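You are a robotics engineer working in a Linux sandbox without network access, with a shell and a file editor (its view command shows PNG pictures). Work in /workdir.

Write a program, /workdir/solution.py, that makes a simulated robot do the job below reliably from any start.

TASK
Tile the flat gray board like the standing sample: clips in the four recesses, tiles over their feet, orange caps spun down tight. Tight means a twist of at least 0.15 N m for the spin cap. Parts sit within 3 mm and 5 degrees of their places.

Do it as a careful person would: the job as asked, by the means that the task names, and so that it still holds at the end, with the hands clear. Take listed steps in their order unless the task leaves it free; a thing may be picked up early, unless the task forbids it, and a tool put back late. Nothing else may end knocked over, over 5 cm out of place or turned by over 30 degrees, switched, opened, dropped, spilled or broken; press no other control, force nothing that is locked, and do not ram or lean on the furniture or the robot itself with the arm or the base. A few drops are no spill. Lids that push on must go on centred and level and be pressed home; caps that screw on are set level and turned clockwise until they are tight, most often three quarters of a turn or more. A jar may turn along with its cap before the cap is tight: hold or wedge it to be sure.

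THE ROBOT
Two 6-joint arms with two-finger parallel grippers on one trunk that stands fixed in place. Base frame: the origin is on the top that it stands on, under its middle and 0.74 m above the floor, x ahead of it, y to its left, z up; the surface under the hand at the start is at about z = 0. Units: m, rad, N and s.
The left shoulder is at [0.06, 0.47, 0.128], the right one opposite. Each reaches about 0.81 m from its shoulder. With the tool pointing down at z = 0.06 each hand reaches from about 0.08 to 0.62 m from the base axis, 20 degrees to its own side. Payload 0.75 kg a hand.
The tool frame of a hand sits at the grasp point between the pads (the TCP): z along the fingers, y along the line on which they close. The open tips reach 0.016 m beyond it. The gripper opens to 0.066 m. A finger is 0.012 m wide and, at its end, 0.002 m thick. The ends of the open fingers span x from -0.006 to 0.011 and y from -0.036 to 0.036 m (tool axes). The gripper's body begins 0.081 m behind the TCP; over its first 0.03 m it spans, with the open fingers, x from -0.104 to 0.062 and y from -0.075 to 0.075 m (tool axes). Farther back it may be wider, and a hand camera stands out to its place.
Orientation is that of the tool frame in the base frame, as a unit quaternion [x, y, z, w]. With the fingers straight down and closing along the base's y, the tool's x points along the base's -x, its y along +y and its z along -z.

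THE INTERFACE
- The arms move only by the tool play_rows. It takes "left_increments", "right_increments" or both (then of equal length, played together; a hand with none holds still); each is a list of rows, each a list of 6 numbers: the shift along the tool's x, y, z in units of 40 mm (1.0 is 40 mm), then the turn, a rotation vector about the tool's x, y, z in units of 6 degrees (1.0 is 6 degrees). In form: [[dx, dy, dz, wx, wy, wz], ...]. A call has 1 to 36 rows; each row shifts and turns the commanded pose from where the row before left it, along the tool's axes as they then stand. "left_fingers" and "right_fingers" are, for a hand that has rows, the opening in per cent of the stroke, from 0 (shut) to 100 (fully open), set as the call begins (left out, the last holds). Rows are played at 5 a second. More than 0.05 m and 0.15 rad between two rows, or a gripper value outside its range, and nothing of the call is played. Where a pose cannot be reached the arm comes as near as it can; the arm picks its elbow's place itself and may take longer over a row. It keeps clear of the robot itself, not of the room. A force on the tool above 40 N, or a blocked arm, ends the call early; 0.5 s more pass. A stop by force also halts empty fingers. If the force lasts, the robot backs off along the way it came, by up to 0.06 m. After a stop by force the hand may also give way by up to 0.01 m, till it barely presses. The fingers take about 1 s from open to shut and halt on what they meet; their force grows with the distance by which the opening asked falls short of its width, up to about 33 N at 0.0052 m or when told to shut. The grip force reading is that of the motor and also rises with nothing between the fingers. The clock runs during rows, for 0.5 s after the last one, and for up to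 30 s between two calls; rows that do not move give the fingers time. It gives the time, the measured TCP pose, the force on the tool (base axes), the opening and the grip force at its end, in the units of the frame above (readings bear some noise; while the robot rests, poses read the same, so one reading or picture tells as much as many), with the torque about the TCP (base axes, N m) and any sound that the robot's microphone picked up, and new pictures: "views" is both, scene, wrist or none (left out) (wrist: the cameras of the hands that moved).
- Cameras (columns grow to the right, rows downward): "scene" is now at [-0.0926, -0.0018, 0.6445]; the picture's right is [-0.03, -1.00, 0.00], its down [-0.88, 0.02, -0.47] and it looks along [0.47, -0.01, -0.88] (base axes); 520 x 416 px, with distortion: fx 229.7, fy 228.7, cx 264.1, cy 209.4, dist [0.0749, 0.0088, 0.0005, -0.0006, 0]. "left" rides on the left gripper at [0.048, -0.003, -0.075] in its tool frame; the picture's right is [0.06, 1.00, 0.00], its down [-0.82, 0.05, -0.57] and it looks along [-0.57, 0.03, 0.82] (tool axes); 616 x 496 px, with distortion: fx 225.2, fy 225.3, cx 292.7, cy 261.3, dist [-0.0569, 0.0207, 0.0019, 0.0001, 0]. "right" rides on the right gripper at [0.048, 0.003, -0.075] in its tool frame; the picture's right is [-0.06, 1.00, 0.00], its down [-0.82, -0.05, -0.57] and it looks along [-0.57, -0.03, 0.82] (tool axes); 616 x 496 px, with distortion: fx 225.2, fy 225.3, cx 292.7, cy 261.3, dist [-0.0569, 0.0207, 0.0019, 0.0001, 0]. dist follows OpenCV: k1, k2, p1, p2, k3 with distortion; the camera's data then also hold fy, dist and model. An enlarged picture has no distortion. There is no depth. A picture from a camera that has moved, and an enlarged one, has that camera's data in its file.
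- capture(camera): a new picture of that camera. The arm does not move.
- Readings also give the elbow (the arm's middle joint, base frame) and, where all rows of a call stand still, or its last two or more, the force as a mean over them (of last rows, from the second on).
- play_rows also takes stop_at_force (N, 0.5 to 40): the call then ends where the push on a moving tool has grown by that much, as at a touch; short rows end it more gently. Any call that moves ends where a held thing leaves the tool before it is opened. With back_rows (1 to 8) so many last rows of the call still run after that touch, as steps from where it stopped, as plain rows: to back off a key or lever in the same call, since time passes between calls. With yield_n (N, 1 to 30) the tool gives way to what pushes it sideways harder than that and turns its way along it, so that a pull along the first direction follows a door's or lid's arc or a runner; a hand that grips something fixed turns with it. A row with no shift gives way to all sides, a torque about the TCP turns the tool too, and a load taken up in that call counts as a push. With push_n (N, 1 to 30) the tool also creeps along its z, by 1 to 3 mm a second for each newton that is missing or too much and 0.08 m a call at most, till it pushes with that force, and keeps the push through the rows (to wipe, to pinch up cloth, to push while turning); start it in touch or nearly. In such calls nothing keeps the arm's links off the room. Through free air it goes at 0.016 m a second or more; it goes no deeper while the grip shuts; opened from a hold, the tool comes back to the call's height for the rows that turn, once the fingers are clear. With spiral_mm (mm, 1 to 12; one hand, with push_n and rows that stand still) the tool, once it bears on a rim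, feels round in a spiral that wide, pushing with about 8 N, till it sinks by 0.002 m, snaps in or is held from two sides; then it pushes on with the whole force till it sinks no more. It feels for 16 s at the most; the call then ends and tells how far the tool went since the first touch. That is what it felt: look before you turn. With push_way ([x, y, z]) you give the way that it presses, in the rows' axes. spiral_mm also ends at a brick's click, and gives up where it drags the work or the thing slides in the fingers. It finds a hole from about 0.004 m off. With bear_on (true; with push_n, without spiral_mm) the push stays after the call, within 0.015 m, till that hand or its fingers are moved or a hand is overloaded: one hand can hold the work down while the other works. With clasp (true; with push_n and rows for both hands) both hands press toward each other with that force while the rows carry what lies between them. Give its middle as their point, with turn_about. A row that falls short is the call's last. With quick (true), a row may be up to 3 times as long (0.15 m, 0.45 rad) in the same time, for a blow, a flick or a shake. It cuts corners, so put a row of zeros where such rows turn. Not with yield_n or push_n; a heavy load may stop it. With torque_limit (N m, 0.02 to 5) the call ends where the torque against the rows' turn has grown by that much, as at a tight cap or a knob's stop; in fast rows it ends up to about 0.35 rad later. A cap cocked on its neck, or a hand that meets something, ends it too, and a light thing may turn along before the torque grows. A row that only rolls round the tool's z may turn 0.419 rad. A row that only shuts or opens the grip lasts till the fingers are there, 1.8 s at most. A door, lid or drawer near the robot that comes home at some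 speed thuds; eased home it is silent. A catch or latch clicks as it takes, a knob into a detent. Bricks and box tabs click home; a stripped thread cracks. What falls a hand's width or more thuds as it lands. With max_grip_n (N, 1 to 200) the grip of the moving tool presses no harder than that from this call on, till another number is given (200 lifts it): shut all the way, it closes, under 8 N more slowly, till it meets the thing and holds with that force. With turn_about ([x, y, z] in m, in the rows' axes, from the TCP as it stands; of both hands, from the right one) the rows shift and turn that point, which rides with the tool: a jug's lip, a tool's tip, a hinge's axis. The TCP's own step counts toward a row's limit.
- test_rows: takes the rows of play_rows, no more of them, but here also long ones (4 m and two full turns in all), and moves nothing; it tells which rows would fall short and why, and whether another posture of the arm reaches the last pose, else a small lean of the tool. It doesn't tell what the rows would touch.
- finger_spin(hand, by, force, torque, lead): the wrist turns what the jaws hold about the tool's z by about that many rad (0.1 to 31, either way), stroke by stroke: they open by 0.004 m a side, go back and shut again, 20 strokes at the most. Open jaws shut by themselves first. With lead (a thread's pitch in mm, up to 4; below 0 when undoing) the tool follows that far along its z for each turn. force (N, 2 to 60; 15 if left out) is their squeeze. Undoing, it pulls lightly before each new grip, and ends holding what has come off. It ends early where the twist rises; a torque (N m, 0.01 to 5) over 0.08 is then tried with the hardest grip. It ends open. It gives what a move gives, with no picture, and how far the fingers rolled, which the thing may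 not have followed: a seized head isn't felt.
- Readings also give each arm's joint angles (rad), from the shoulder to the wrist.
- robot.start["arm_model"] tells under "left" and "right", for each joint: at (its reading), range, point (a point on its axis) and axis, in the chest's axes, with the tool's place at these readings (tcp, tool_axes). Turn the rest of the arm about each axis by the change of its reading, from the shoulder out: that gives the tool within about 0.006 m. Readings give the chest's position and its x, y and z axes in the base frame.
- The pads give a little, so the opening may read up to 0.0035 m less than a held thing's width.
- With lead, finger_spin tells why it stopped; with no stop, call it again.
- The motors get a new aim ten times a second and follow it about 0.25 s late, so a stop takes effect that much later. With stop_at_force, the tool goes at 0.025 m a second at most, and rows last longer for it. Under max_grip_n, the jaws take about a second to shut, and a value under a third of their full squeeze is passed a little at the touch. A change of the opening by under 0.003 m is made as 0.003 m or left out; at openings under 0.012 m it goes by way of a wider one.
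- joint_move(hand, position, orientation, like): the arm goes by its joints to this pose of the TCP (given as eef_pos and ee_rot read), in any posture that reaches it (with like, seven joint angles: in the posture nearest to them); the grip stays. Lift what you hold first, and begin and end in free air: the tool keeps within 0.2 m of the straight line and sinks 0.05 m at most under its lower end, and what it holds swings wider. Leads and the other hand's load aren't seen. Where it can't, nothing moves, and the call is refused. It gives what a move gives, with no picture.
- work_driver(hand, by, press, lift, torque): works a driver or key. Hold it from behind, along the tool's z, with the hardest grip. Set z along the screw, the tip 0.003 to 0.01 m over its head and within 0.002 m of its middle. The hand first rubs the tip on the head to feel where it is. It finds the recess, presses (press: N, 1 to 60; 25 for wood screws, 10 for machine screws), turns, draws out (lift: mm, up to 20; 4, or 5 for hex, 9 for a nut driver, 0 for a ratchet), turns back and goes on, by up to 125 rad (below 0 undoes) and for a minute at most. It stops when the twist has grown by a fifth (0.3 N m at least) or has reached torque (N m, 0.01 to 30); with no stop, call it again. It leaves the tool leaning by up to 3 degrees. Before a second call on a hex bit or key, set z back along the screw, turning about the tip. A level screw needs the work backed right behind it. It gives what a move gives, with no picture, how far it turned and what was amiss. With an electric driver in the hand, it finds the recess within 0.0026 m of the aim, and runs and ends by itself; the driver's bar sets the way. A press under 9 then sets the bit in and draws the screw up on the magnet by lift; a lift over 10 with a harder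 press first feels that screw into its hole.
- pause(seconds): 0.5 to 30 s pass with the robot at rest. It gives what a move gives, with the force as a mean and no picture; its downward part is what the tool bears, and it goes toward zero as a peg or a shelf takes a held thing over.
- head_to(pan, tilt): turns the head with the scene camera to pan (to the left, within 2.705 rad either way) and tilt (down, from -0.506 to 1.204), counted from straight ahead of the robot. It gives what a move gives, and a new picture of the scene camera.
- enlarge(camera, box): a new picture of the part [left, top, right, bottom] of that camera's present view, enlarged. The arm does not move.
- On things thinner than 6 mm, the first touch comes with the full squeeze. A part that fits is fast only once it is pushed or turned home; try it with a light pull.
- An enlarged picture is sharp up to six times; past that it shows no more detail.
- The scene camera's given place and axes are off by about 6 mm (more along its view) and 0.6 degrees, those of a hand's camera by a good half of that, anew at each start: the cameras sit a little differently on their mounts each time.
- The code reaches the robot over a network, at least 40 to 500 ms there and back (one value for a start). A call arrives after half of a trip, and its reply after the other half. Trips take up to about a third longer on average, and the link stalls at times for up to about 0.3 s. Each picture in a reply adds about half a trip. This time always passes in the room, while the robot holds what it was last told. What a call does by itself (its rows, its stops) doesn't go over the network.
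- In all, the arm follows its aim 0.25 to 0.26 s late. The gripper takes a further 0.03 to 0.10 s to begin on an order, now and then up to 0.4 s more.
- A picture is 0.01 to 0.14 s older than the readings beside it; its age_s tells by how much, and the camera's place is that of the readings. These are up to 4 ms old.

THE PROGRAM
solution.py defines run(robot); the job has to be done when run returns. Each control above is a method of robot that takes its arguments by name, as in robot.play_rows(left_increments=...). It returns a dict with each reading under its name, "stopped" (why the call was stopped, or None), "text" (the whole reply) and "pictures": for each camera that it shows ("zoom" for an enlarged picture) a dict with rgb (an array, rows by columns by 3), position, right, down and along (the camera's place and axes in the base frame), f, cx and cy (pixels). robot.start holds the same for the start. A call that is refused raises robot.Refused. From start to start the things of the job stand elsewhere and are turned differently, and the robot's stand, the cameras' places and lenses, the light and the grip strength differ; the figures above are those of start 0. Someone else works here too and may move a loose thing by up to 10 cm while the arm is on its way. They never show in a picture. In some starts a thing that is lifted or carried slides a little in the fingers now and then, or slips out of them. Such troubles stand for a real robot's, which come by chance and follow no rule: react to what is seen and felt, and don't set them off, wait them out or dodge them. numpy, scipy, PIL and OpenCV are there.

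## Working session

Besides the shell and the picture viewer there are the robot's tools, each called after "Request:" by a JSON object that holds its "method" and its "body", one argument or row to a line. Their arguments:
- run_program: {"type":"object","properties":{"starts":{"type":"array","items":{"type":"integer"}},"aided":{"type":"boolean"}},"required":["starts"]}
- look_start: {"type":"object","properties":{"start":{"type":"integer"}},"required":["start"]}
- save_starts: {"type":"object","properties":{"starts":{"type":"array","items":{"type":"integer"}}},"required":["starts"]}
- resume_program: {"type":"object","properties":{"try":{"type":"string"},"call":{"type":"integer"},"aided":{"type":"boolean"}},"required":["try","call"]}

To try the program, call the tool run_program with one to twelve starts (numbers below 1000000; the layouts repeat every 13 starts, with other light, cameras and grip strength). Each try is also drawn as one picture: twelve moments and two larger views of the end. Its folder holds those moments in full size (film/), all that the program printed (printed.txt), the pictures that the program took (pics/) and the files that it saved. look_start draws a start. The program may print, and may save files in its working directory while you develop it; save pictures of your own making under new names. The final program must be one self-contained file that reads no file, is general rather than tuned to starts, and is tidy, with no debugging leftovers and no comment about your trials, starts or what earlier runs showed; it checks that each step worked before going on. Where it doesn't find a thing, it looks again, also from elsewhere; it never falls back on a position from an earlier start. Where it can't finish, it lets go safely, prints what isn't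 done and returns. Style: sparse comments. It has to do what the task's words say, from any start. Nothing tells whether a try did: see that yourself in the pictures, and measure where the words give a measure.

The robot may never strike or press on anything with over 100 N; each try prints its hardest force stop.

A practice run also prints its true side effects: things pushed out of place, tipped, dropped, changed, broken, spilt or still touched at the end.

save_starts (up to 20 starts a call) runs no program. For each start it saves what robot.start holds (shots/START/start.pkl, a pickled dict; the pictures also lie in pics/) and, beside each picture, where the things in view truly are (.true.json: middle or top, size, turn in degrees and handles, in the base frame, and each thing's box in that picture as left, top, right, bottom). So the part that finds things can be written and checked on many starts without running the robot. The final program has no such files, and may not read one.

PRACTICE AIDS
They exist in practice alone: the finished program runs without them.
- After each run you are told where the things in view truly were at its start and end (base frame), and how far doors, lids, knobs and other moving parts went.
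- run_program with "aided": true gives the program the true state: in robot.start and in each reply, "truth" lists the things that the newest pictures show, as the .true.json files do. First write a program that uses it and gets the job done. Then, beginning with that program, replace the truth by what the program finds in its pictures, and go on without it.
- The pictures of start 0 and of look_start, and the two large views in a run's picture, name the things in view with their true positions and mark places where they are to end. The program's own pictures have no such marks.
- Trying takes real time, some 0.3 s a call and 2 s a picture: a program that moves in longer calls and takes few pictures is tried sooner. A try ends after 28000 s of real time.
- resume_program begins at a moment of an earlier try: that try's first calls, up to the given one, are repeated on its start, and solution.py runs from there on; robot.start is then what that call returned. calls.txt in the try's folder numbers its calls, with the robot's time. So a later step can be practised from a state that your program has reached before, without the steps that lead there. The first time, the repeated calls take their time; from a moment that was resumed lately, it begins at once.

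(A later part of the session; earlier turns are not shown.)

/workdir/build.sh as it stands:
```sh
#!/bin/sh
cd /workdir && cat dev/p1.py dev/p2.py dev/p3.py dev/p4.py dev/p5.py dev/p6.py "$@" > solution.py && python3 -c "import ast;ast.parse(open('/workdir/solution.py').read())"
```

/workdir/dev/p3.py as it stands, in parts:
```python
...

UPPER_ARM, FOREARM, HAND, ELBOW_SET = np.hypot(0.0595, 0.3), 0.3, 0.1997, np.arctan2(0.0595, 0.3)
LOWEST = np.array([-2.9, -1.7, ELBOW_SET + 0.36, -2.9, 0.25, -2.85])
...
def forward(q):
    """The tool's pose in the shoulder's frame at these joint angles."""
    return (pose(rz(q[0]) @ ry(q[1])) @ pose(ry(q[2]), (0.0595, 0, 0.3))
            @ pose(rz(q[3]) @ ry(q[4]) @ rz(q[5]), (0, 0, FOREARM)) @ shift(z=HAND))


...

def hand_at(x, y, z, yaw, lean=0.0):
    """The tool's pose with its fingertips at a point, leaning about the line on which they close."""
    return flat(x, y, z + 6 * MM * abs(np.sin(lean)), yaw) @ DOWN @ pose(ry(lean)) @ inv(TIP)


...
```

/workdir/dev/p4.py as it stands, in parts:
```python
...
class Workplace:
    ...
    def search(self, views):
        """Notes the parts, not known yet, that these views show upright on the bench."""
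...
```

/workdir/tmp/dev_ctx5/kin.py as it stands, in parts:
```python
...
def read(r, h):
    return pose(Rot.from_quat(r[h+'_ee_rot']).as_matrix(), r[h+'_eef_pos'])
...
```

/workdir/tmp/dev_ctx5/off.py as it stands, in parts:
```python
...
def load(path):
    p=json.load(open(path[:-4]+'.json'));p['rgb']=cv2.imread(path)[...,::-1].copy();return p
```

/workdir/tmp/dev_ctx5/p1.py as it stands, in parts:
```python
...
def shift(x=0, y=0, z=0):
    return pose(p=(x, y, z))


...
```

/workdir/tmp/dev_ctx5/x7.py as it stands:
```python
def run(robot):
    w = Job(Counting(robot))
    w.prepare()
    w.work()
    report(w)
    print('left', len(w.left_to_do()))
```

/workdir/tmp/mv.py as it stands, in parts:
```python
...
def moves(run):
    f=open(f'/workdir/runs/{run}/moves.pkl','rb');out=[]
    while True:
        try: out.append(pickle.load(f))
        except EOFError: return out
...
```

```bash
cd /workdir && cat dev/dbg.py dev/x7.py dev/x14.py; grep -n "STEP" runs/033_start120/log.txt | head -30
```

```text
# ---- development aids
import pickle, time
U = np.array([1e3, 1e3, 1e3, 57.3, 57.3, 57.3])
np.set_printoptions(precision=2, suppress=True, linewidth=200)
def truth_parts(things):
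    out = []
    for t in things:
        kind = next((k for k in STOCK if k in t['name']), None)
        if kind: out.append((kind, np.array(t['centre']), (t['yaw'] - 90) * DEG, t))
    return out
def board_truth(robot):
    g = [t for t in robot.start['truth'] if 'grey' in t['name']][0]['centre']
    return np.array([g[0] - .005, g[1] - .31, 0])
def st(arm, T=None, tag=''):
    tip = (arm.tool @ TIP)[:3, 3] * 1000
    m = '' if T is None else np.r_[arm.miss(T)[0] * 1000, arm.miss(T)[1] / DEG]
    print(tag, arm.hand, 't', arm.reply['t'], 'tip', tip, m, 'F', arm.force, 'w %.1f' % (arm.width * 1000), arm.reply[arm.hand + '_grip_force'], arm.reply['stopped'])

SHOTS = [0]
import builtins
def flog(*a):
    with open('log.txt', 'a') as f: builtins.print(*a, file=f)
def draw_fit(view, marks, T, good=None, scale=1):
    im = cv2.resize(view.rgb.clip(0, 255).astype(np.uint8)[..., ::-1].copy(), None, fx=scale, fy=scale, interpolation=cv2.INTER_CUBIC)
    h = cv2.resize(view.hidden, None, fx=scale, fy=scale, interpolation=cv2.INTER_NEAREST)
    cv2.drawContours(im, cv2.findContours(h, cv2.RETR_LIST, cv2.CHAIN_APPROX_NONE)[0], -1, (255, 0, 255), 1)
    if marks is not None:
        for k, u in enumerate(view.project(apply(T, marks[:, :3]))):
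            cv2.circle(im, tuple((((u + .5) * scale - .5) * 8).astype(int).tolist()), 12, (0, 255, 0) if good is None or good[k] else (0, 0, 255), -1, cv2.LINE_AA, 3)
    return im
KEPT = [0]
def KEEP(views, kind, region):
    KEPT[0] += 1
    pickle.dump(([dict(rgb=v.rgb.clip(0, 255).astype(np.uint8), f=v.f, centre=v.centre, T=v.T, hidden=v.hidden) for v in views], kind, region), open('close%02d.pkl' % KEPT[0], 'wb'))
def LOG(*a, view=None, fit=None, shape=None):
    tag = ''
    if shape is not None:
        SHOTS[0] += 1; tag = '#%d' % SHOTS[0]
        cv2.imwrite('v%03d.jpg' % SHOTS[0], draw_fit(view, np.vstack([silhouette(view, shape[1], s, 3 * MM) for s in coloured(shape[0])]), shape[1]))
    elif view is not None:
        SHOTS[0] += 1; tag = '#%d' % SHOTS[0]
        cv2.imwrite('v%03d.jpg' % SHOTS[0], draw_fit(view, getattr(fit, 'marks', None), getattr(fit, 'T', None), getattr(fit, 'good', None)))
    flog(tag, *a)
def save_state(w, name):
    d = {k: v for k, v in w.__dict__.items() if k not in ('arms', 'parts', 'robot', 'views', 'bench')}
    d['A'] = [{k: v for k, v in a.__dict__.items() if k not in ('held', 'robot', 'lens')} | {'heldi': w.parts.index(a.held) if a.held else None} for a in w.arms]
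    d['P'] = [p.__dict__ | {'done': p.done and tuple(p.done)} for p in w.parts]; d['start'] = w.robot.start; d['steps'] = [tuple(s) for s in w.steps]; d['faults'] = []
    pickle.dump(d, open(name, 'wb'))
def load_state(cls, robot, name):
    d = pickle.load(open(name, 'rb')); w = object.__new__(cls)
    robot.start = d.pop('start')
    w.arms, w.parts = [], []
    conv = lambda s: Step(*s) if len(s) == 5 else Step(['seat_clip', 'lay_half', 'lay_long', 'cap_clip'].index(s[0]), *s)
    d['steps'] = [conv(s) for s in d['steps']]; d['wanted'] = {s.kind for s in d['steps']}; d['faults'] = []; d.setdefault('mended', 0)
    for p in d.pop('P'): x = object.__new__(Part); x.__dict__.update(p); x.done = x.done and conv(x.done); w.parts.append(x)
    for a in d.pop('A'):
        x = object.__new__(Arm); x.__dict__.update(a); x.robot = robot; w.arms.append(x)
        x.lens = View(robot.start['pictures'][x.hand]); x.held = None if x.heldi is None else w.parts[x.heldi]
    w.__dict__.update(d); w.robot = robot; x, y = w.base[:2, 3]; w.bench = Plan(x - 0.12, x + 0.78, y - 0.76, y + 0.76, 2.5 * MM)
    return w
def truth_of(w, arm, kind, T, B):
    r = w.robot.capture(camera=arm.hand)
    c = [t for t in truth_parts(r['truth']) if t[0] == kind]
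    if c:
        t = min(c, key=lambda t: np.linalg.norm((t[1] - B - T[:3, 3])[:2]))
        print('   TRUTH', kind, (t[1] - B) * 1000, 'yaw', round(wrap(t[2], np.pi) / DEG), 'tilt', t[3]['tilt'], t[3]['foot_top_z'], {k: v for k, v in t[3].items() if k not in ('name', 'centre', 'size', 'yaw', 'tilt', 'foot_top_z', 'box')}, ' est', T[:3, 3] * 1000, round(wrap(yaw_of(T), np.pi) / DEG, 1))

def ST(arm, T=None, tag='', point=TIP[:3, 3]):
    m = '' if T is None else np.r_[arm.miss(T, point)[0] * 1000, arm.miss(T, point)[1] / DEG]
    flog('   ', tag, arm.hand[0], 'c%d' % arm.robot.calls, 't', arm.reply['t'], apply(arm.tool, point) * 1000, m, 'F', arm.force, 'w %.1f' % (arm.width * 1000), arm.reply['stopped'] or '')
def TRUTH(w, arm, kind, T):
    things = w.robot.last_truth
    if things:
        c = [t for t in truth_parts(things) if t[0] == kind]
        if c:
            B = w.robot.B
            t = min(c, key=lambda t: np.linalg.norm((t[1] - B - T[:3, 3])[:2]))
            flog('    TRUTH', kind, (t[1] - B) * 1000, 'yaw', round(wrap(t[2], np.pi) / DEG), 'tilt', t[3]['tilt'], t[3]['foot_top_z'], {k: v for k, v in t[3].items() if k not in ('name', 'centre', 'size', 'yaw', 'tilt', 'foot_top_z', 'box')}, ' est', T[:3, 3] * 1000, round(wrap(yaw_of(T), np.pi) / DEG, 1))
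class Counting:
    def __init__(s, robot):
        s.inner, s.start, s.Refused, s.calls = robot, robot.start, robot.Refused, 0
        s.last_truth = robot.start.get('truth')
        try: s.B = board_truth(robot)
        except Exception: s.B = None
    def __getattr__(s, name):
        def call(**k):
            r = getattr(s.inner, name)(**k); s.calls += 1
            if r.get('pictures'): s.last_truth = r.get('truth')
            if r.get('stopped') or 'out of reach' in r['text'] or 'sound' in r['text']: flog('    !! c%d' % s.calls, name, r.get('stopped'), [l[:150] for l in r['text'].split('\n') if 'reach' in l or 'sound' in l])
            return r
        return call
def checkpoint(w):
    w.B, w.calls = w.robot.B, w.robot.calls
    save_state(w, 'state%d.pkl' % w.robot.calls); flog('CHECKPOINT', w.robot.calls, max(a.reply['t'] for a in w.arms), 'cpu %.0f' % time.process_time())
def resume(robot, name):
    robot = Counting(robot); w = load_state(Job, robot, name); robot.B, robot.calls = w.B, w.calls
    return w
MOVES = []
_play = Arm.play
def _logged(self, aims, *a, **k):
    before = (self.aim.copy(), self.q.copy(), self.sag.copy())
    ok = _play(self, aims, *a, **k)
    r = self.reply; h = self.hand
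    with open('moves.pkl', 'ab') as f:
        pickle.dump(dict(hand=h, call=self.robot.calls, before=before, aims=np.array(aims), aim=self.aim, q=self.q, F=r[h + '_ft_force'], M=r[h + '_torque'], mean=r.get(h + '_mean force'), held=self.held and self.held.kind, opening=self.opening, t=r['t'], ok=ok), f)
    return ok
Arm.play = _logged
def ALL(w, arm):
    if not w.robot.last_truth: return
    r = w.robot.capture(camera='scene')
    out = []
    for k, c, y, t in truth_parts(r['truth']):
        c = (c - w.robot.B) * 1000
        if abs(c[0]) < 100 and abs(c[1]) < 100 and k != 'cap': out.append('%s(%d,%d)%d' % (k[0], round(c[0]), round(c[1]), round(wrap(y, np.pi) / DEG)))
    LOG('    ALL', *out)
def report(w):
    things = w.robot.capture(camera='scene').get('truth')
    if things:
        out = []
        for k, c, y, t in truth_parts(things):
            c = (c - w.robot.B) * 1000
            if abs(c[0]) < 115 and abs(c[1]) < 140: out.append('%s%s y%d t%d' % (k, c.round().astype(int).tolist(), round(wrap(y, np.pi) / DEG), t['tilt']))
        LOG('END', *out)


def run(robot):
    w = Job(Counting(robot))
    w.finish(w.work())
    report(w)

AX, ROLL = np.array([0, 0, TIP[2, 3]]), np.eye(6)[5]
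def run(robot):
    w = resume(robot, STATE)
    arm = w.arms[1]
    for cap in [p for p in w.parts if p.kind == 'cap'][:3]:
        for depth in (14, 10.5, 17, 8.5):
            def over(height):
                T = shift(*cap.T[:2, 3], height) @ DOWN @ shift(z=-TIP[2, 3])
                return T @ flat(0, 0, 0, -0.5 - arm.joints_for(T)[5])
            arm.opening = 40 * MM
            w.travel(arm, over(CARRY))
            w.measure_cap(arm, cap)
            arm.settle(over(cap.T[2, 3] + depth * MM), 0.7 * MM, 1.5 * MM, AX)
            z = apply(arm.tool, AX)[2] - TILE_TOP
            arm.fingers(0)
            felt = []
            for _ in range(26):
                arm.play([arm.aim + ROLL * 0.04] * 2); felt.append(arm.twist)
                if min(felt[-2:]) > 0.42: break
            LOG('VAR', depth, 'z %.1f' % (z * 1000), 'grip', arm.reply['right_grip_force'], 'peak %.2f' % max(np.convolve(felt, np.ones(3) / 3, 'valid')), ' '.join('%d' % (f * 100) for f in felt))
            arm.fingers(40 * MM); arm.anchor()
            arm.glide(up(arm.tool, 45 * MM))
STATE = '/workdir/runs/031_start107/state812.pkl'
34: STEP 0 seat_clip clip 0.031 0.07
46: STEP 0 seat_clip clip -0.031 0.07
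61: STEP 0 seat_clip clip 0.031 -0.07
73: STEP 0 seat_clip clip -0.031 -0.07
91: STEP 0 seat_clip clip -0.031 -0.07
106: STEP 0 seat_clip clip -0.031 -0.07
122: STEP 1 lay_half red 0 0.061
146: STEP 1 lay_half yellow 0 -0.061
171: STEP 2 lay_long white 0.062 0
193: STEP 2 lay_long white -0.062 0
223: STEP 3 cap_clip cap 0.031 0.07
280: STEP 3 cap_clip cap -0.031 -0.07
338: STEP 3 cap_clip cap -0.031 -0.07
359: STEP 3 cap_clip cap -0.031 -0.07
380: STEP 3 cap_clip cap -0.031 -0.07
401: STEP 3 cap_clip cap -0.031 -0.07
426: STEP 3 cap_clip cap -0.031 -0.07
455: STEP 3 cap_clip cap -0.031 -0.07
485: STEP 3 cap_clip cap -0.031 -0.07
```

```bash
cd /workdir && sed -n 223,360p runs/033_start120/log.txt | sed 's/  */ /g; s/\[ /[/g' | cut -c1-200
```

```text
 STEP 3 cap_clip cap 0.031 0.07
 fetch cap [-21.87 -520.4 0. ] right direct [31.41 69.2 38. ] lean 0 y 2 cost 0.0
#68 sight cap False [-1.42 1.04 0.4 0.08 -0.81 0.47] share 1.00 n 61 colour 0.87 seen 1.00
#69 sight cap False [-0.11 0.13 -0.44 -0.18 -0.31 -0.04] share 1.00 n 61 colour 0.87 seen 1.00
 grasp r c333 t 509.5 [-27.26 -517.3 10.17] [-1.17 0.26 0.27 0.07 -0.22 -0.16] F [0.6 -0.6 0.6] w 50.0 
#70 sight cap True [0.31 -0.05 0.04 -0.04 -0.24 0. ] share 1.00 n 50 colour 0.79 seen 0.84
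#71 sight cap True [0.03 0.07 0. 0.14 -0.04 0. ] share 1.00 n 50 colour 0.82 seen 0.84
#72 stem [0.29 -0.43 0.01 0. 0. -0.8 ] 0.75 33
 TRUTH clip [31. 70. 35.] yaw 0 tilt 0 [0.013, 0.056] {} est [31.12 69.63 13.01] -0.9
 aligned r c344 t 526.8 [31.5 69.36 61.07] [0.38 -0.28 0.07 -0.1 -0.07 -0.07] F [2.5 3.2 0.2] w 25.5 
 sunk r c347 t 529.6 [31.62 69.51 49.57] [0.5 -0.13 0.57 0.05 -0.13 -0.04] F [-0.4 -1.5 1.3] w 25.5 
 aligned r c347 t 529.6 [31.62 69.51 49.57] [0.5 -0.13 4.57 0.05 -0.13 -0.04] F [-0.4 -1.5 1.3] w 25.5 
 sunk r c349 t 531.6 [30.29 70.22 39.59] [-0.83 0.59 0.59 0.14 -0.09 0.2 ] F [-0.9 -0.4 -1.2] w 25.5 
#73 sight cap False [0.33 -0.16 -0.61 0.9 0.32 0. ] share 1.00 n 60 colour 0.65 seen 1.00
 TRUTH cap [30. 71. 51.] yaw 41 tilt 0 [0.038, 0.064] {} est [30.45 70.55 38.98] -89.8
 ready r c357 t 543.9 [31.59 69.12 51.52] [0.47 -0.51 -0.47 0.4 -0.31 -0.02] F [-0.2 0.8 0.3] w 40.5 
 turned r c359 t 553.1 [30.85 69.89 49.39] F [0.5 1.1 4.5] w 25.5 
 2.3944513659648763 [-0.25, 0.21, 0.01]
#74 sight cap False [-0.6 -1.29 -2.2 0.12 -0.04 -0. ] share 1.00 n 60 colour 0.59 seen 1.00
 TRUTH cap [31. 70. 49.] yaw -55 tilt 0 [0.036, 0.062] {} est [31.71 69.95 36.77] -89.8
 ready r c363 t 558.4 [31.38 69.74 48.13] [0.26 0.1 -1.64 0.75 -0.4 0.06] F [-0.9 -0.8 0.2] w 40.5 
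 turned r c365 t 567.7 [30.93 69.39 46.14] F [-0.7 -0.3 4.4] w 25.2 
 2.389128648925834 [-0.2, 0.16, -0.01]
#75 sight cap False [-0.02 0.27 -2.12 0.14 -0.09 0. ] share 1.00 n 60 colour 0.56 seen 1.00
 TRUTH cap [31. 70. 46.] yaw 31 tilt 0 [0.033, 0.059] {} est [31.41 69.92 34.65] -89.8
 ready r c369 t 573.1 [31.08 68.96 45.88] [-0.04 -0.67 -1.77 0.6 -0.08 0.05] F [-1.5 -3. -0.6] w 40.2 
 turned r c371 t 582.2 [31.92 69.83 43.92] F [1.4 1.5 8.4] w 25.5 
 2.388955058197787 [-0.29, 0.26, 0.02]
#76 sight cap False [0.85 -0.86 -2.25 -0.01 -0.03 0. ] share 0.98 n 59 colour 0.54 seen 1.00
 TRUTH cap [31. 71. 44.] yaw -62 tilt 0 [0.031, 0.057] {} est [32.22 70.76 32.39] -89.8
 ready r c379 t 591.1 [30.99 69.01 46.12] [-0.13 -0.63 0.73 0.35 0.13 0.07] F [-0.5 -1.4 0.7] w 40.5 
 turned r c381 t 600.4 [31.92 69.58 43.52] F [-1.5 -1. 2.8] w 25.5 
 2.3881973676990595 [-0.06, 0.03, 0.06]
#77 sight cap False [0.04 -0.04 -2.11 0.42 0.13 0. ] share 1.00 n 33 colour 0.50 seen 0.46
 TRUTH cap [31. 71. 42.] yaw 27 tilt 0 [0.029, 0.055] {} est [32.23 70.81 30.27] -89.8
 ready r c391 t 611.0 [31.22 68.7 41.17] [0.09 -0.93 -2.1 0.08 0.45 -0.18] F [-2.8 -4.3 -0.6] w 39.5 
 turned r c393 t 620.4 [31.34 69.54 38.37] F [0.9 0.4 5.1] w 25.6 
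 2.385910918054758 [-0.13, 0.06, 0.01]
#78 sight cap False [-0.68 0.53 -2.12 0.39 0.11 -0. ] share 1.00 n 35 colour 0.51 seen 0.43
 TRUTH cap [31. 70. 40.] yaw -63 tilt 0 [0.027, 0.053] {} est [31.64 70.12 28.17] -89.8
#79 sight cap False [0.13 0.49 -0.18 -0.48 0.06 0. ] share 1.00 n 30 colour 0.68 seen 0.43
 TRUTH cap [31. 70. 40.] yaw -63 tilt 0 [0.027, 0.053] {} est [31.14 70.25 28. ] -89.8
 ALL r(-1,61)-1 y(-1,-62)0 w(61,0)-1 w(-62,1)0 c(31,70)-3 c(-31,-70)0 c(-32,70)0 c(30,-70)0
 creep [60.83 -0.25] yaw -0.5 share 1.00 n 118
#80 sight cap False [-0.04 -0.41 -0.12 -0.2 0. 0. ] share 1.00 n 28 colour 0.73 seen 0.42
 TRUTH cap [31. 70. 40.] yaw -63 tilt 0 [0.027, 0.053] {} est [31.55 70.21 27.87] -89.8
 ready r c411 t 649.5 [30.54 68.97 40.61] [-0.58 -0.66 -0.26 0.01 -0.25 -0.22] F [3.4 5.4 -0.5] w 39.6 
 !! c413 play_rows stopped in row 15 (right hand): the torque grew by the amount asked; the commanded pose is now the measured one []
 turned r c413 t 654.9 [30.48 68.94 41.26] F [-2.6 -3.3 0. ] w 25.3 stopped in row 15 (right hand): the torque grew by the amount asked; the commanded pose is now the measured one
 -0.5491491947788796 [0.18, -0.1, -0.19]
 twist [0.0, -0.19, 0.12, 0.25, 0.33, 0.3]
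#81 sight cap False [-1.12 0.8 -0.68 -1.49 -1.46 0. ] share 1.00 n 35 colour 0.77 seen 0.36
 TRUTH cap [30. 69. 39.] yaw 15 tilt 0 [0.026, 0.052] {} est [30.74 69.08 27.22] -89.8
 ALL r(-2,61)-1 y(-1,-62)0 w(60,0)0 w(-62,1)0 c(30,69)-2 c(-31,-70)0 c(-32,70)0 c(30,-70)0
 creep [60.41 -0.22] yaw -0.2 share 1.00 n 118
 creep [-61.88 0.74] yaw 0.1 share 1.00 n 100
CHECKPOINT 425 669.3 cpu 41
 STEP 3 cap_clip cap -0.031 -0.07
 fetch cap [147.74 -189.89 0. ] right direct [-30.43 -70.35 38. ] lean 0 y -1 cost 0.0
#82 sight cap False [-0.41 -0.39 0.6 0.48 -0.5 -5.7 ] share 1.00 n 62 colour 0.87 seen 1.00
#83 sight cap False [-0.07 -0.35 0.7 0.14 -0.34 -0.03] share 1.00 n 60 colour 0.89 seen 1.00
 grasp r c431 t 679.6 [145.21 -191.93 12.57] [0.92 -0.04 1.34 -0.16 -0.31 -0.05] F [2. 0.8 0.2] w 50.3 
#84 sight cap True [-0. -0.02 -0.08 -0.13 -0.22 0. ] share 1.00 n 51 colour 0.83 seen 0.89
#85 sight cap True [-0.06 0.07 0.11 0.26 0.02 0. ] share 1.00 n 52 colour 0.84 seen 0.88
#86 stem [-0.83 -0.06 0.04 0. -0. -0.16] 0.7045454545454546 31
 TRUTH clip [-31. -70. 35.] yaw 0 tilt 0 [0.013, 0.056] {} est [-31.26 -70.4 13.04] -0.9
 aligned r c443 t 692.4 [-31.97 -70.37 63.36] [-0.72 0.03 2.36 0.08 0.26 0.01] F [0.6 1.1 0.1] w 27.2 
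 sunk r c446 t 695.4 [-31.34 -71.35 48.12] [-0.08 -0.95 -0.88 0.37 -0.41 0.32] F [0.5 1.7 -0.3] w 27.2 
 aligned r c446 t 695.4 [-31.34 -71.35 48.12] [-0.08 -0.95 3.12 0.37 -0.41 0.32] F [0.5 1.7 -0.3] w 27.2 
 sunk r c449 t 698.2 [-31.31 -70.3 39.02] [-0.06 0.1 0.02 0.53 -0.08 -0.01] F [0.8 1.8 -0.7] w 27.2 
#87 sight cap False [0.25 0.11 -0.33 -0.04 0.99 -0. ] share 1.00 n 61 colour 0.55 seen 1.00
 TRUTH cap [-31. -70. 51.] yaw -81 tilt 0 [0.038, 0.064] {} est [-31.15 -70.08 38.69] 30.0
 ready r c455 t 708.8 [-30.75 -70.31 51.74] [0.5 0.09 0.05 -0.13 -0.01 0.08] F [-0.7 -0.6 0.7] w 40.0 
 turned r c457 t 717.9 [-30.82 -69.84 48.22] F [-0.6 -0.1 8.9] w 27.2 
 2.392519276363644 [0.01, -0.03, 0.03]
#88 sight cap False [0.61 -0.08 -2.11 -0.03 0.21 -0. ] share 1.00 n 61 colour 0.55 seen 1.00
 TRUTH cap [-31. -70. 49.] yaw 5 tilt 0 [0.036, 0.062] {} est [-30.6 -69.84 36.57] 30.0
 ready r c463 t 725.1 [-31.03 -69.93 48.04] [0.23 0.48 -1.53 -0.16 0.44 0.17] F [-1.6 -1. -0.4] w 40.2 
 turned r c465 t 735.7 [-30.02 -68.63 46.17] F [-1.4 -2. 0.9] w 27.2 
 2.3821635306387132 [-0.21, 0.09, 0.02]
#89 sight cap False [1.16 0.22 -2.26 0.04 0.02 0. ] share 1.00 n 61 colour 0.56 seen 1.00
 TRUTH cap [-30. -69. 46.] yaw -88 tilt 0 [0.033, 0.059] {} est [-29.74 -69.08 34.3 ] 30.0
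 ready r c470 t 741.9 [-30.64 -70. 46.76] [0.62 0.4 -0.54 -0.16 0.54 0.28] F [-0.6 -0.1 -0.1] w 40.2 
 turned r c472 t 750.8 [-29.75 -70.86 44.15] F [-0.6 -1.7 5. ] w 27.0 
 2.382916690702956 [-0.14, 0.02, 0.0]
#90 sight cap False [0.23 -0.15 -2.47 -0.08 -0.07 0. ] share 1.00 n 60 colour 0.49 seen 1.00
 TRUTH cap [-30. -69. 44.] yaw -3 tilt 0 [0.031, 0.057] {} est [-29.51 -69.1 31.82] 30.0
 ready r c476 t 756.1 [-30.93 -70.8 43.44] [0.33 -0.39 -1.38 -0.19 0.98 0.15] F [-0.8 -1.1 1.3] w 40.0 
 turned r c478 t 765.3 [-30.05 -70.7 40.88] F [-0.8 -1.9 4.6] w 26.6 
 2.3755275343968845 [-0.2, 0.04, 0.03]
#91 sight cap False [-0.22 0. -2.13 0.19 0.55 -0. ] share 0.97 n 32 colour 0.46 seen 0.45
 TRUTH cap [-30. -70. 42.] yaw 84 tilt 0 [0.029, 0.055] {} est [-29.74 -69.21 29.7 ] 30.0
 ready r c488 t 775.9 [-31.64 -69.78 42.45] [-0.38 0.63 -0.25 -0.66 0.61 0.14] F [-0.2 -1. -1.6] w 39.6 
 turned r c490 t 784.8 [-31.08 -68.14 43.29] F [0.2 -0.2 -1.2] w 26.2 
 2.395163220800633 [-0.1, -0.06, 0.09]
#92 sight cap False [0.33 2.84 0.87 0.24 0.31 -0. ] share 1.00 n 35 colour 0.40 seen 0.48
 TRUTH cap [-31. -67. 42.] yaw -11 tilt 0 [0.029, 0.056] {} est [-30.85 -66.58 30.59] 30.0
 ready r c497 t 793.1 [-31.41 -69.71 43.89] [-0.16 0.69 0.3 -0.88 0.37 0.16] F [-0.3 0.2 -1.8] w 40.2 
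 !! c499 play_rows stopped in row 14 (right hand): the torque grew by the amount asked; the commanded pose is now the measured one []
 turned r c499 t 798.0 [-33.24 -68.46 43.97] F [-0.8 1.5 0.1] w 25.3 stopped in row 14 (right hand): the torque grew by the amount asked; the commanded pose is now the measured one
 -0.7308745341356302 [-0.03, 0.01, -0.24]
 twist [0.0, -0.24, 0.07, 0.2, 0.35, 0.35]
#93 sight cap False [-3.62 -3.57 2.36 -0.8 7.08 -0.01] share 0.38 n 17 colour 0.60 seen 0.42
 TRUTH cap [-33. -70. 42.] yaw 71 tilt 1 [0.029, 0.055] {} est [-30.85 -66.58 30.59] 30.0
 ALL r(-1,61)-1 y(-1,-62)-1 w(61,0)0 w(-63,0)-1 c(-33,-70)-15 c(-31,70)-1 c(31,-70)0
 TROUBLE a cap did not spin down tight
CHECKPOINT 508 805.5 cpu 45
CHECKPOINT 510 808.8 cpu 45
 inspect cap [29.66 69.83] yaw -89.8 share 0.81 n 50
 inspect white [60.17 0.05] yaw -0.2 share 1.00 n 175
 inspect white [-62.55 0.52] yaw -0.7 share 0.83 n 146
 inspect red [-1.52 61.29] yaw -0.4 share 0.89 n 83
#94 inspect yellow [0.32 -61.91] yaw -0.7 share 0.78 n 73
 inspect clip [-31.49 69.98] yaw 0.0 share 0.89 n 8
 inspect clip [30.22 -69.84] yaw -0.2 share 0.93 n 13
 STEP 3 cap_clip cap -0.031 -0.07
#95 sight cap False [-3.18 -1.47 -0.44 -1.01 -0.24 0. ] share 1.00 n 34 colour 0.71 seen 0.47
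 TRUTH cap [-33. -70. 42.] yaw 71 tilt 1 [0.029, 0.055] {} est [-32.89 -69.45 30.22] 30.0
 ready r c516 t 823.3 [-30.91 -69.86 44.31] [0.35 0.55 1.08 -0.04 -0.27 0.11] F [1. 1.1 1.6] w 40.3 
 !! c518 play_rows stopped in row 3 (right hand): the torque grew by the amount asked; the commanded pose is now the measured one []
 turned r c518 t 825.9 [-32.35 -68.18 43.85] F [0.7 2.5 -0.7] w 25.3 stopped in row 3 (right hand): the torque grew by the amount asked; the commanded pose is now the measured one
 -2.3038663355870854 [-0.33, 0.12, -0.21]
 twist [0.0, -0.21, -0.02, 0.32, 0.33]
#96 sight cap False [-0.7 0.7 -0.18 0.29 -0.12 0. ] share 1.00 n 34 colour 0.51 seen 0.49
 TRUTH cap [-34. -69. 42.] yaw 70 tilt 1 [0.029, 0.055] {} est [-33.85 -69.19 30.06] 30.0
 ALL r(-1,61)-1 y(-2,-62)-1 w(61,0)0 w(-63,0)-1 c(-34,-69)-16 c(-31,70)-1 c(31,-70)0
 TROUBLE a cap did not spin down tight
CHECKPOINT 526 832.3 cpu 45
CHECKPOINT 528 835.6 cpu 45
 inspect cap [29.67 69.82] yaw -89.8 share 0.81 n 50
 inspect white [60.17 0.05] yaw -0.2 share 1.00 n 175
 inspect white [-63.12 0.99] yaw -0.9 share 0.86 n 150
 inspect red [-1.51 61.3 ] yaw -0.4 share 0.90 n 84
#97 inspect yellow [-0.68 -61.72] yaw -0.7 share 0.78 n 73
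#98 inspect clip [-31.51 70.01] yaw 0.0 share 0.78 n 7
 inspect clip [30.21 -69.91] yaw -0.2 share 1.00 n 14
 STEP 3 cap_clip cap -0.031 -0.07
#99 sight cap False [0.19 -0.1 0.25 -0.31 -0.01 -0. ] share 1.00 n 35 colour 0.70 seen 0.49
```

```bash
cd /workdir && grep -l push_n dev/* tmp/* 2>/dev/null | head; cat > tmp/strokes.py <<'EOF'
import re,sys,glob,numpy as np
num=r'[-+]?\d*\.?\d+(?:e-?\d+)?'
rows=[]
for run in sys.argv[1:]:
  for f in sorted(glob.glob(f'runs/{run}_start*/log.txt')):
    L=open(f).read().split('\n'); capz=None; rd=None
    for l in L:
        if 'TRUTH cap' in l:
            m=re.search(r'est \[([^\]]*)\]',l); capz=float(m.group(1).split()[2])
        if ' ready ' in l:
            b=re.findall(r'\[([^\]]*)\]',l); rd=(float(b[0].split()[2]),float(b[2].split()[2]))
        if ' turned ' in l and rd:
            b=re.findall(r'\[([^\]]*)\]',l)
            rows.append((capz-27,rd[0]-float(b[0].split()[2]),rd[1],float(b[1].split()[2]),'stopped' in l,f.split('/')[1])); rd=None
for name,sel in (('gap>4',lambda r:r[0]>4 and not r[4]),('2.5<gap<4',lambda r:2.5<r[0]<=4 and not r[4]),('gap<2.5 free',lambda r:r[0]<=2.5 and not r[4]),('stopped',lambda r:r[4])):
    R=np.array([r[:4] for r in rows if sel(r)],float)
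    if len(R):
        print(name,len(R),'descent pct',np.percentile(R[:,1],[0,2,10,50,90,100]).round(1),'F0',np.percentile(R[:,2],[0,10,50,90,100]).round(1),'F1',np.percentile(R[:,3],[0,10,50,90,100]).round(1), 'corr F0,descent %.2f'%np.corrcoef(R[:,1],R[:,2])[0,1])
        print('   low:',[(round(r[0],1),round(r[1],1),r[2],r[3]) for r in sorted((r for r in rows if sel(r)),key=lambda r:r[1])[:8]])
EOF
python3 tmp/strokes.py 033; python3 tmp/strokes.py 031; grep -n "press" tmp/dev_ctx5/p6.py
```

```text
gap>4 152 descent pct [0.2 1.5 1.9 2.4 3.  6.2] F0 [-1.6 -0.9  0.2  1.2  2.3] F1 [-0.5  0.4  3.2  7.5 11.6] corr F0,descent 0.56
   low: [(9.3, 0.2, -1.5, 2.2), (5.0, 1.0, -1.4, -0.3), (5.0, 1.2, -1.5, -0.4), (9.6, 1.4, -1.3, -0.1), (9.6, 1.6, -0.8, -0.2), (11.8, 1.7, -0.5, 2.2), (9.5, 1.8, 0.2, 0.3), (7.1, 1.8, -0.7, 1.8)]
2.5<gap<4 33 descent pct [-0.8 -0.1  1.7  2.3  2.6  2.8] F0 [-1.6 -1.  -0.1  0.4  1.4] F1 [-1.2 -0.3  1.3  4.7  6.3] corr F0,descent 0.51
   low: [(2.7, -0.8, -1.6, -1.2), (2.9, 0.3, -0.4, -0.7), (2.9, 1.3, -1.0, -0.3), (2.8, 1.6, -0.5, -0.4), (2.5, 2.0, 1.4, 0.5), (3.0, 2.0, -1.1, 3.7), (2.7, 2.0, -1.3, 3.7), (3.0, 2.0, -0.1, -0.1)]
gap<2.5 free 5 descent pct [1.8 1.8 1.9 2.2 2.4 2.4] F0 [-1.4 -1.4 -0.7  0.4  0.6] F1 [-0.5 -0.3  0.4  4.4  5.6] corr F0,descent 0.60
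   low: [(2.4, 1.8, -1.3, -0.5), (2.2, 2.0, -1.4, 0.4), (2.0, 2.2, 0.6, -0.1), (2.5, 2.3, 0.0, 2.5), (2.5, 2.4, -0.7, 5.6)]
stopped 43 descent pct [-2.8 -1.3 -0.1  0.5  1.   2.5] F0 [-2.1 -0.6  0.3  1.1  1.6] F1 [-3.4 -1.4 -0.1  0.5  1.3] corr F0,descent 0.59
   low: [(1.0, -2.8, -2.1, 0.1), (1.0, -1.0, -1.1, -0.4), (0.9, -0.6, -0.5, 0.0), (3.2, -0.3, 0.4, -0.1), (3.6, -0.1, -1.8, 0.1), (0.9, 0.0, -0.5, 0.2), (2.9, 0.1, 0.1, -0.3), (3.3, 0.1, -0.6, 0.0)]
gap>4 160 descent pct [0.2 1.3 2.1 2.5 3.2 5.3] F0 [-1.9 -0.9  0.3  1.2  2.6] F1 [-0.9  0.1  3.1  7.8 12.4] corr F0,descent 0.57
   low: [(9.3, 0.2, -1.3, -0.4), (9.5, 0.5, -1.9, 3.3), (7.5, 1.1, -0.7, 0.0), (5.1, 1.2, -1.5, 6.8), (5.7, 1.6, -1.0, 1.0), (5.1, 1.8, 0.3, -0.6), (7.5, 1.9, -0.7, 2.8), (4.7, 1.9, 0.1, 0.4)]
2.5<gap<4 34 descent pct [1.2 1.3 1.7 2.2 2.7 3.1] F0 [-1.5 -0.8  0.1  1.   2.3] F1 [-1.1 -0.5  1.6  5.   8.7] corr F0,descent 0.60
   low: [(2.7, 1.2, -1.3, -0.2), (3.2, 1.3, -0.2, 3.2), (3.1, 1.4, -1.5, 0.3), (2.7, 1.6, -0.8, 0.1), (2.6, 1.8, -1.3, 1.4), (2.7, 2.1, 0.5, 5.2), (2.6, 2.1, 0.0, -0.6), (2.5, 2.1, -0.1, -0.2)]
gap<2.5 free 8 descent pct [-0.9 -0.7 -0.   1.9  2.4  2.5] F0 [-1.2 -0.9 -0.3  0.5  1.1] F1 [0.4 0.6 2.3 5.1 8.6] corr F0,descent -0.43
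   low: [(0.3, -0.9, 0.0, 3.1), (-0.0, 0.3, 1.1, 8.6), (2.4, 1.4, -0.8, 1.8), (2.1, 1.9, -0.5, 1.4), (2.3, 2.0, -1.2, 0.4), (2.2, 2.0, -0.3, 2.8), (2.4, 2.3, 0.2, 0.7), (2.3, 2.5, -0.3, 3.6)]
stopped 46 descent pct [-1.8 -1.8 -0.6  0.   0.4  0.9] F0 [-2.2 -1.   0.2  1.   1.1] F1 [-3.7 -2.4 -0.3  0.7  3.2] corr F0,descent 0.56
   low: [(0.2, -1.8, -2.2, 0.0), (0.5, -1.8, -0.7, 0.2), (0.4, -1.1, -1.5, -0.5), (-0.0, -1.0, 0.7, 1.0), (0.4, -0.9, -1.5, 0.5), (0.6, -0.4, -0.4, 0.0), (0.5, -0.3, 0.3, -2.6), (0.7, -0.3, 0.5, 0.4)]
97:        with contextlib.suppress(Trouble):
104:    def drag(self, arm, part, press, place):
105:        """Draws a part along by pressing the shut fingers on its top."""
106:        self.approach(arm, part, press)
107:        start = part.T @ press.T
330:        """Turns a cap with the wrist, following its thread and pressing lightly; tells whether it is tight."""
393:            with contextlib.suppress(Trouble):
437:                with contextlib.suppress(Trouble):
442:            with contextlib.suppress(Trouble):
```

```bash
cd /workdir && cat > tmp/strokes2.py <<'EOF'
import re,sys,glob,pickle,numpy as np
exec(open('dev/p1.py').read()); 
src=open('dev/p3.py').read(); exec(src[src.index('UPPER_ARM, FOREARM'):src.index('def hand_at')])
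np.set_printoptions(precision=2,suppress=True,linewidth=200)
rows=[]
for run in sys.argv[1:]:
  for f in sorted(glob.glob(f'runs/{run}_start*/moves.pkl')):
    M=[]
    with open(f,'rb') as h:
        while True:
            try: M.append(pickle.load(h))
            except EOFError: break
    for i,m in enumerate(M):
        if len(m['aims'])==35 and m['opening']==0:
            aim,q,sag=m['before']; z=lambda q: (forward(q)@shift(z=0.016))[2,3]*1000
            roll=(m['q'][5]-q[5])
            cmd=z(aim)-z(m['aims'][-1]); 
            rows.append((z(q)-z(m['q']), roll/2/np.pi*3, cmd, z(q)-z(aim-sag), M[i-1]['F'][2], M[i-2]['F'][2], (aim-q-sag)[1]*1000,(aim-q-sag)[2]*1000,(aim-q)[1]*1000, m['F'][2], m['ok'], z(q)-z(aim)))
R=np.array(rows,float)
print('descent expected cmd equil F0 F00 lead1 lead2 rawlead1 F1 stopped rawz')
short=R[:,0]-R[:,1]
for r in R[np.argsort(short)][:30]: print(r)
free=R[R[:,10]==0]; s=free[:,0]-free[:,1]
for name,x in (('cmd-exp+equil',free[:,2]-free[:,1]+free[:,3]),('F0',free[:,4]),('F00',free[:,5]),('lead1',free[:,6]),('rawz',free[:,2]-free[:,1]+free[:,11])):
    o=np.argsort(x); print(name,'corr %.2f'%np.corrcoef(x,s)[0,1])
    for c in np.array_split(o,10): print('   x %.1f..%.1f  short mean %.1f min %.1f  F1 %.1f'%(x[c].min(),x[c].max(),s[c].mean(),s[c].min(),free[c,9].mean()))
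EOF
python3 tmp/strokes2.py 033 031
```

```text
descent expected cmd equil F0 F00 lead1 lead2 rawlead1 F1 stopped rawz
[ -4.1    0.86   9.62  -5.46  -4.7   -5.1  -11.    -0.17 -31.19  -1.5    0.   -17.05]
[ -0.6    2.29   2.31  -1.29  -0.1   -1.6   -2.16  -1.76 -25.28  -1.2    0.   -14.98]
[ 0.3   2.28  2.3  -2.08  0.2  -0.4  -0.19 -7.   -2.98 -0.7   0.   -7.47]
[ -0.9    0.91   1.     1.21   0.3   -1.1    1.88   1.25 -29.65  -0.4    1.   -17.18]
[  0.8    2.28   4.3   -1.74   0.5   -1.4   -0.72  -4.83 -25.08  -0.3    0.   -20.58]
[ -0.5    0.88   0.88  -3.89   0.1   -0.5   -3.64  -6.73 -39.68   0.     1.   -25.74]
[  0.     1.1    1.05  -0.71  -0.6   -0.8    0.34  -3.16 -18.07   0.1    1.    -8.74]
[ -0.1    0.79   2.31   0.71   0.1   -1.8    0.59   1.89 -22.53   0.1    1.   -12.94]
[  1.4    2.29   2.29   1.05  -0.8   -1.     0.79   2.47 -26.71  -0.3    0.   -16.72]
[  1.5    2.38   4.41  -1.35   0.    -0.7   -0.51  -4.48 -14.87   0.     0.   -10.29]
[ -0.1    0.78   1.02   0.9   -0.3   -2.1    1.11   1.15  -5.94   0.1    1.   -11.69]
[ 0.1   0.82  0.92  0.63 -0.5  -0.5   0.42  1.46  0.62  0.2   1.   -6.19]
[  1.6    2.29   4.3   -1.46   0.3    0.8   -1.5   -2.52 -18.41   0.4    0.   -12.42]
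[  1.6    2.29   4.3    0.32  -0.2   -1.5   -0.46   1.92 -27.96  -0.4    0.   -17.53]
[  1.69   2.38   4.38  -3.77   0.2    0.3   -8.23   2.03 -33.95  -0.6    0.   -16.51]
[  1.7    2.38   4.39  -0.95   0.8   -1.    -0.71  -2.11 -11.47   1.     0.    -9.1 ]
[  1.7    2.38   2.4   -1.84   0.9   -0.8   -0.27  -6.63 -15.63   1.8    0.   -10.72]
[ -0.3    0.35   0.46  -0.72   0.4    0.3   -0.55  -2.01 -14.91  -2.6    1.    -9.6 ]
[  0.2    0.8    0.72  -0.09   0.3    0.    -0.03  -0.13 -23.77  -0.2    1.   -13.53]
[  0.3    0.89   0.72   0.24  -0.5   -0.8    0.24   0.48 -21.75  -0.5    1.   -11.24]
[  1.8    2.38   2.39   1.39  -0.9   -1.3    1.41   2.15 -24.31  -0.2    0.   -15.77]
[  1.8    2.38   2.39  -2.23   0.2   -0.8   -6.32   3.14 -34.68   0.1    0.   -20.6 ]
[ -0.2    0.36   0.72  -1.82   0.1    0.5   -1.31  -4.26 -13.36   0.4    1.    -9.32]
[  0.1    0.64   1.07   0.79   0.5    0.2   -0.46   3.54 -14.97   0.     1.   -14.77]
[ 0.3   0.81  1.17 -0.79  2.    1.    0.03 -2.79 -8.45 -0.7   1.   -3.48]
[  1.9    2.38   4.41   0.24  -0.2   -1.3   -0.26   1.3  -15.1   -0.4    0.    -9.75]
[  1.9    2.38   2.39   0.25   1.7    1.3   -0.18   1.29 -11.2    3.6    0.   -12.11]
[ 1.9   2.38  4.38 -1.33  0.4  -0.9  -3.11  0.63 -2.23  0.8   0.   -0.34]
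[ 0.4   0.88  1.04  6.52  2.9   0.3  10.91  5.71 -9.8  -1.1   1.   -6.86]
[  1.9    2.38   2.14  -1.63   0.1   -0.5   -0.49  -5.13 -16.71   1.4    0.   -13.4 ]
cmd-exp+equil corr 0.29
   x -2.7..-1.1  short mean -0.2 min -2.9  F1 1.9
   x -1.1..0.1  short mean -0.0 min -0.4  F1 2.2
   x 0.1..0.4  short mean 0.0 min -1.5  F1 2.5
   x 0.5..0.8  short mean 0.0 min -0.9  F1 3.1
   x 0.8..1.1  short mean -0.0 min -0.9  F1 2.0
   x 1.1..1.4  short mean 0.1 min -0.6  F1 4.1
   x 1.4..1.8  short mean 0.1 min -0.4  F1 3.0
   x 1.9..2.4  short mean 0.2 min -0.7  F1 3.7
   x 2.4..3.1  short mean 0.2 min -0.3  F1 3.9
   x 3.1..8.0  short mean 0.4 min -5.0  F1 5.6
F0 corr 0.07
   x -4.7..-0.4  short mean 0.1 min -5.0  F1 2.3
   x -0.4..-0.2  short mean 0.0 min -0.7  F1 2.5
   x -0.2..0.0  short mean -0.0 min -2.9  F1 2.6
   x 0.0..0.2  short mean 0.0 min -2.0  F1 2.2
   x 0.2..0.5  short mean 0.0 min -0.7  F1 2.6
   x 0.5..0.7  short mean 0.1 min -1.5  F1 3.0
   x 0.7..1.0  short mean 0.1 min -0.7  F1 3.3
   x 1.0..1.4  short mean 0.2 min -0.4  F1 3.9
   x 1.4..2.1  short mean 0.1 min -0.5  F1 4.7
   x 2.2..7.4  short mean 0.2 min -0.4  F1 5.0
F00 corr 0.52
   x -5.1..-0.9  short mean -0.3 min -5.0  F1 1.9
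   x -0.9..-0.5  short mean 0.0 min -0.9  F1 2.9
   x -0.5..-0.2  short mean -0.0 min -2.0  F1 2.4
   x -0.2..0.0  short mean 0.1 min -0.4  F1 2.4
   x 0.0..0.2  short mean 0.0 min -0.4  F1 3.1
   x 0.2..0.3  short mean 0.1 min -0.7  F1 2.7
   x 0.4..0.5  short mean 0.1 min -0.3  F1 3.5
   x 0.6..0.8  short mean 0.2 min -0.7  F1 3.4
   x 0.8..1.1  short mean 0.2 min -0.4  F1 4.0
   x 1.2..6.8  short mean 0.4 min -0.5  F1 5.7
lead1 corr 0.17
   x -11.0..-1.8  short mean 0.0 min -5.0  F1 2.4
   x -1.7..-1.1  short mean 0.0 min -0.7  F1 2.5
   x -1.0..-0.7  short mean -0.0 min -1.5  F1 2.8
   x -0.7..-0.4  short mean -0.0 min -0.9  F1 2.9
   x -0.4..-0.1  short mean 0.0 min -2.0  F1 3.2
   x -0.1..0.1  short mean 0.1 min -0.4  F1 3.5
   x 0.1..0.4  short mean 0.1 min -0.3  F1 3.1
   x 0.4..0.8  short mean 0.1 min -0.9  F1 2.8
   x 0.8..1.4  short mean 0.1 min -0.6  F1 2.5
   x 1.5..11.0  short mean 0.4 min -0.2  F1 6.4
rawz corr 0.22
   x -21.1..-11.5  short mean -0.2 min -2.9  F1 1.5
   x -11.4..-9.5  short mean 0.0 min -0.7  F1 2.7
   x -9.4..-8.3  short mean -0.1 min -5.0  F1 2.9
   x -8.3..-7.2  short mean 0.1 min -2.0  F1 3.5
   x -7.2..-6.3  short mean 0.2 min -0.7  F1 3.3
   x -6.3..-4.9  short mean 0.1 min -0.3  F1 3.6
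   x -4.9..-2.7  short mean 0.1 min -0.4  F1 2.9
   x -2.7..-0.7  short mean 0.1 min -0.4  F1 4.0
   x -0.7..1.2  short mean 0.1 min -0.4  F1 3.9
   x 1.2..8.4  short mean 0.3 min -0.5  F1 3.8
```

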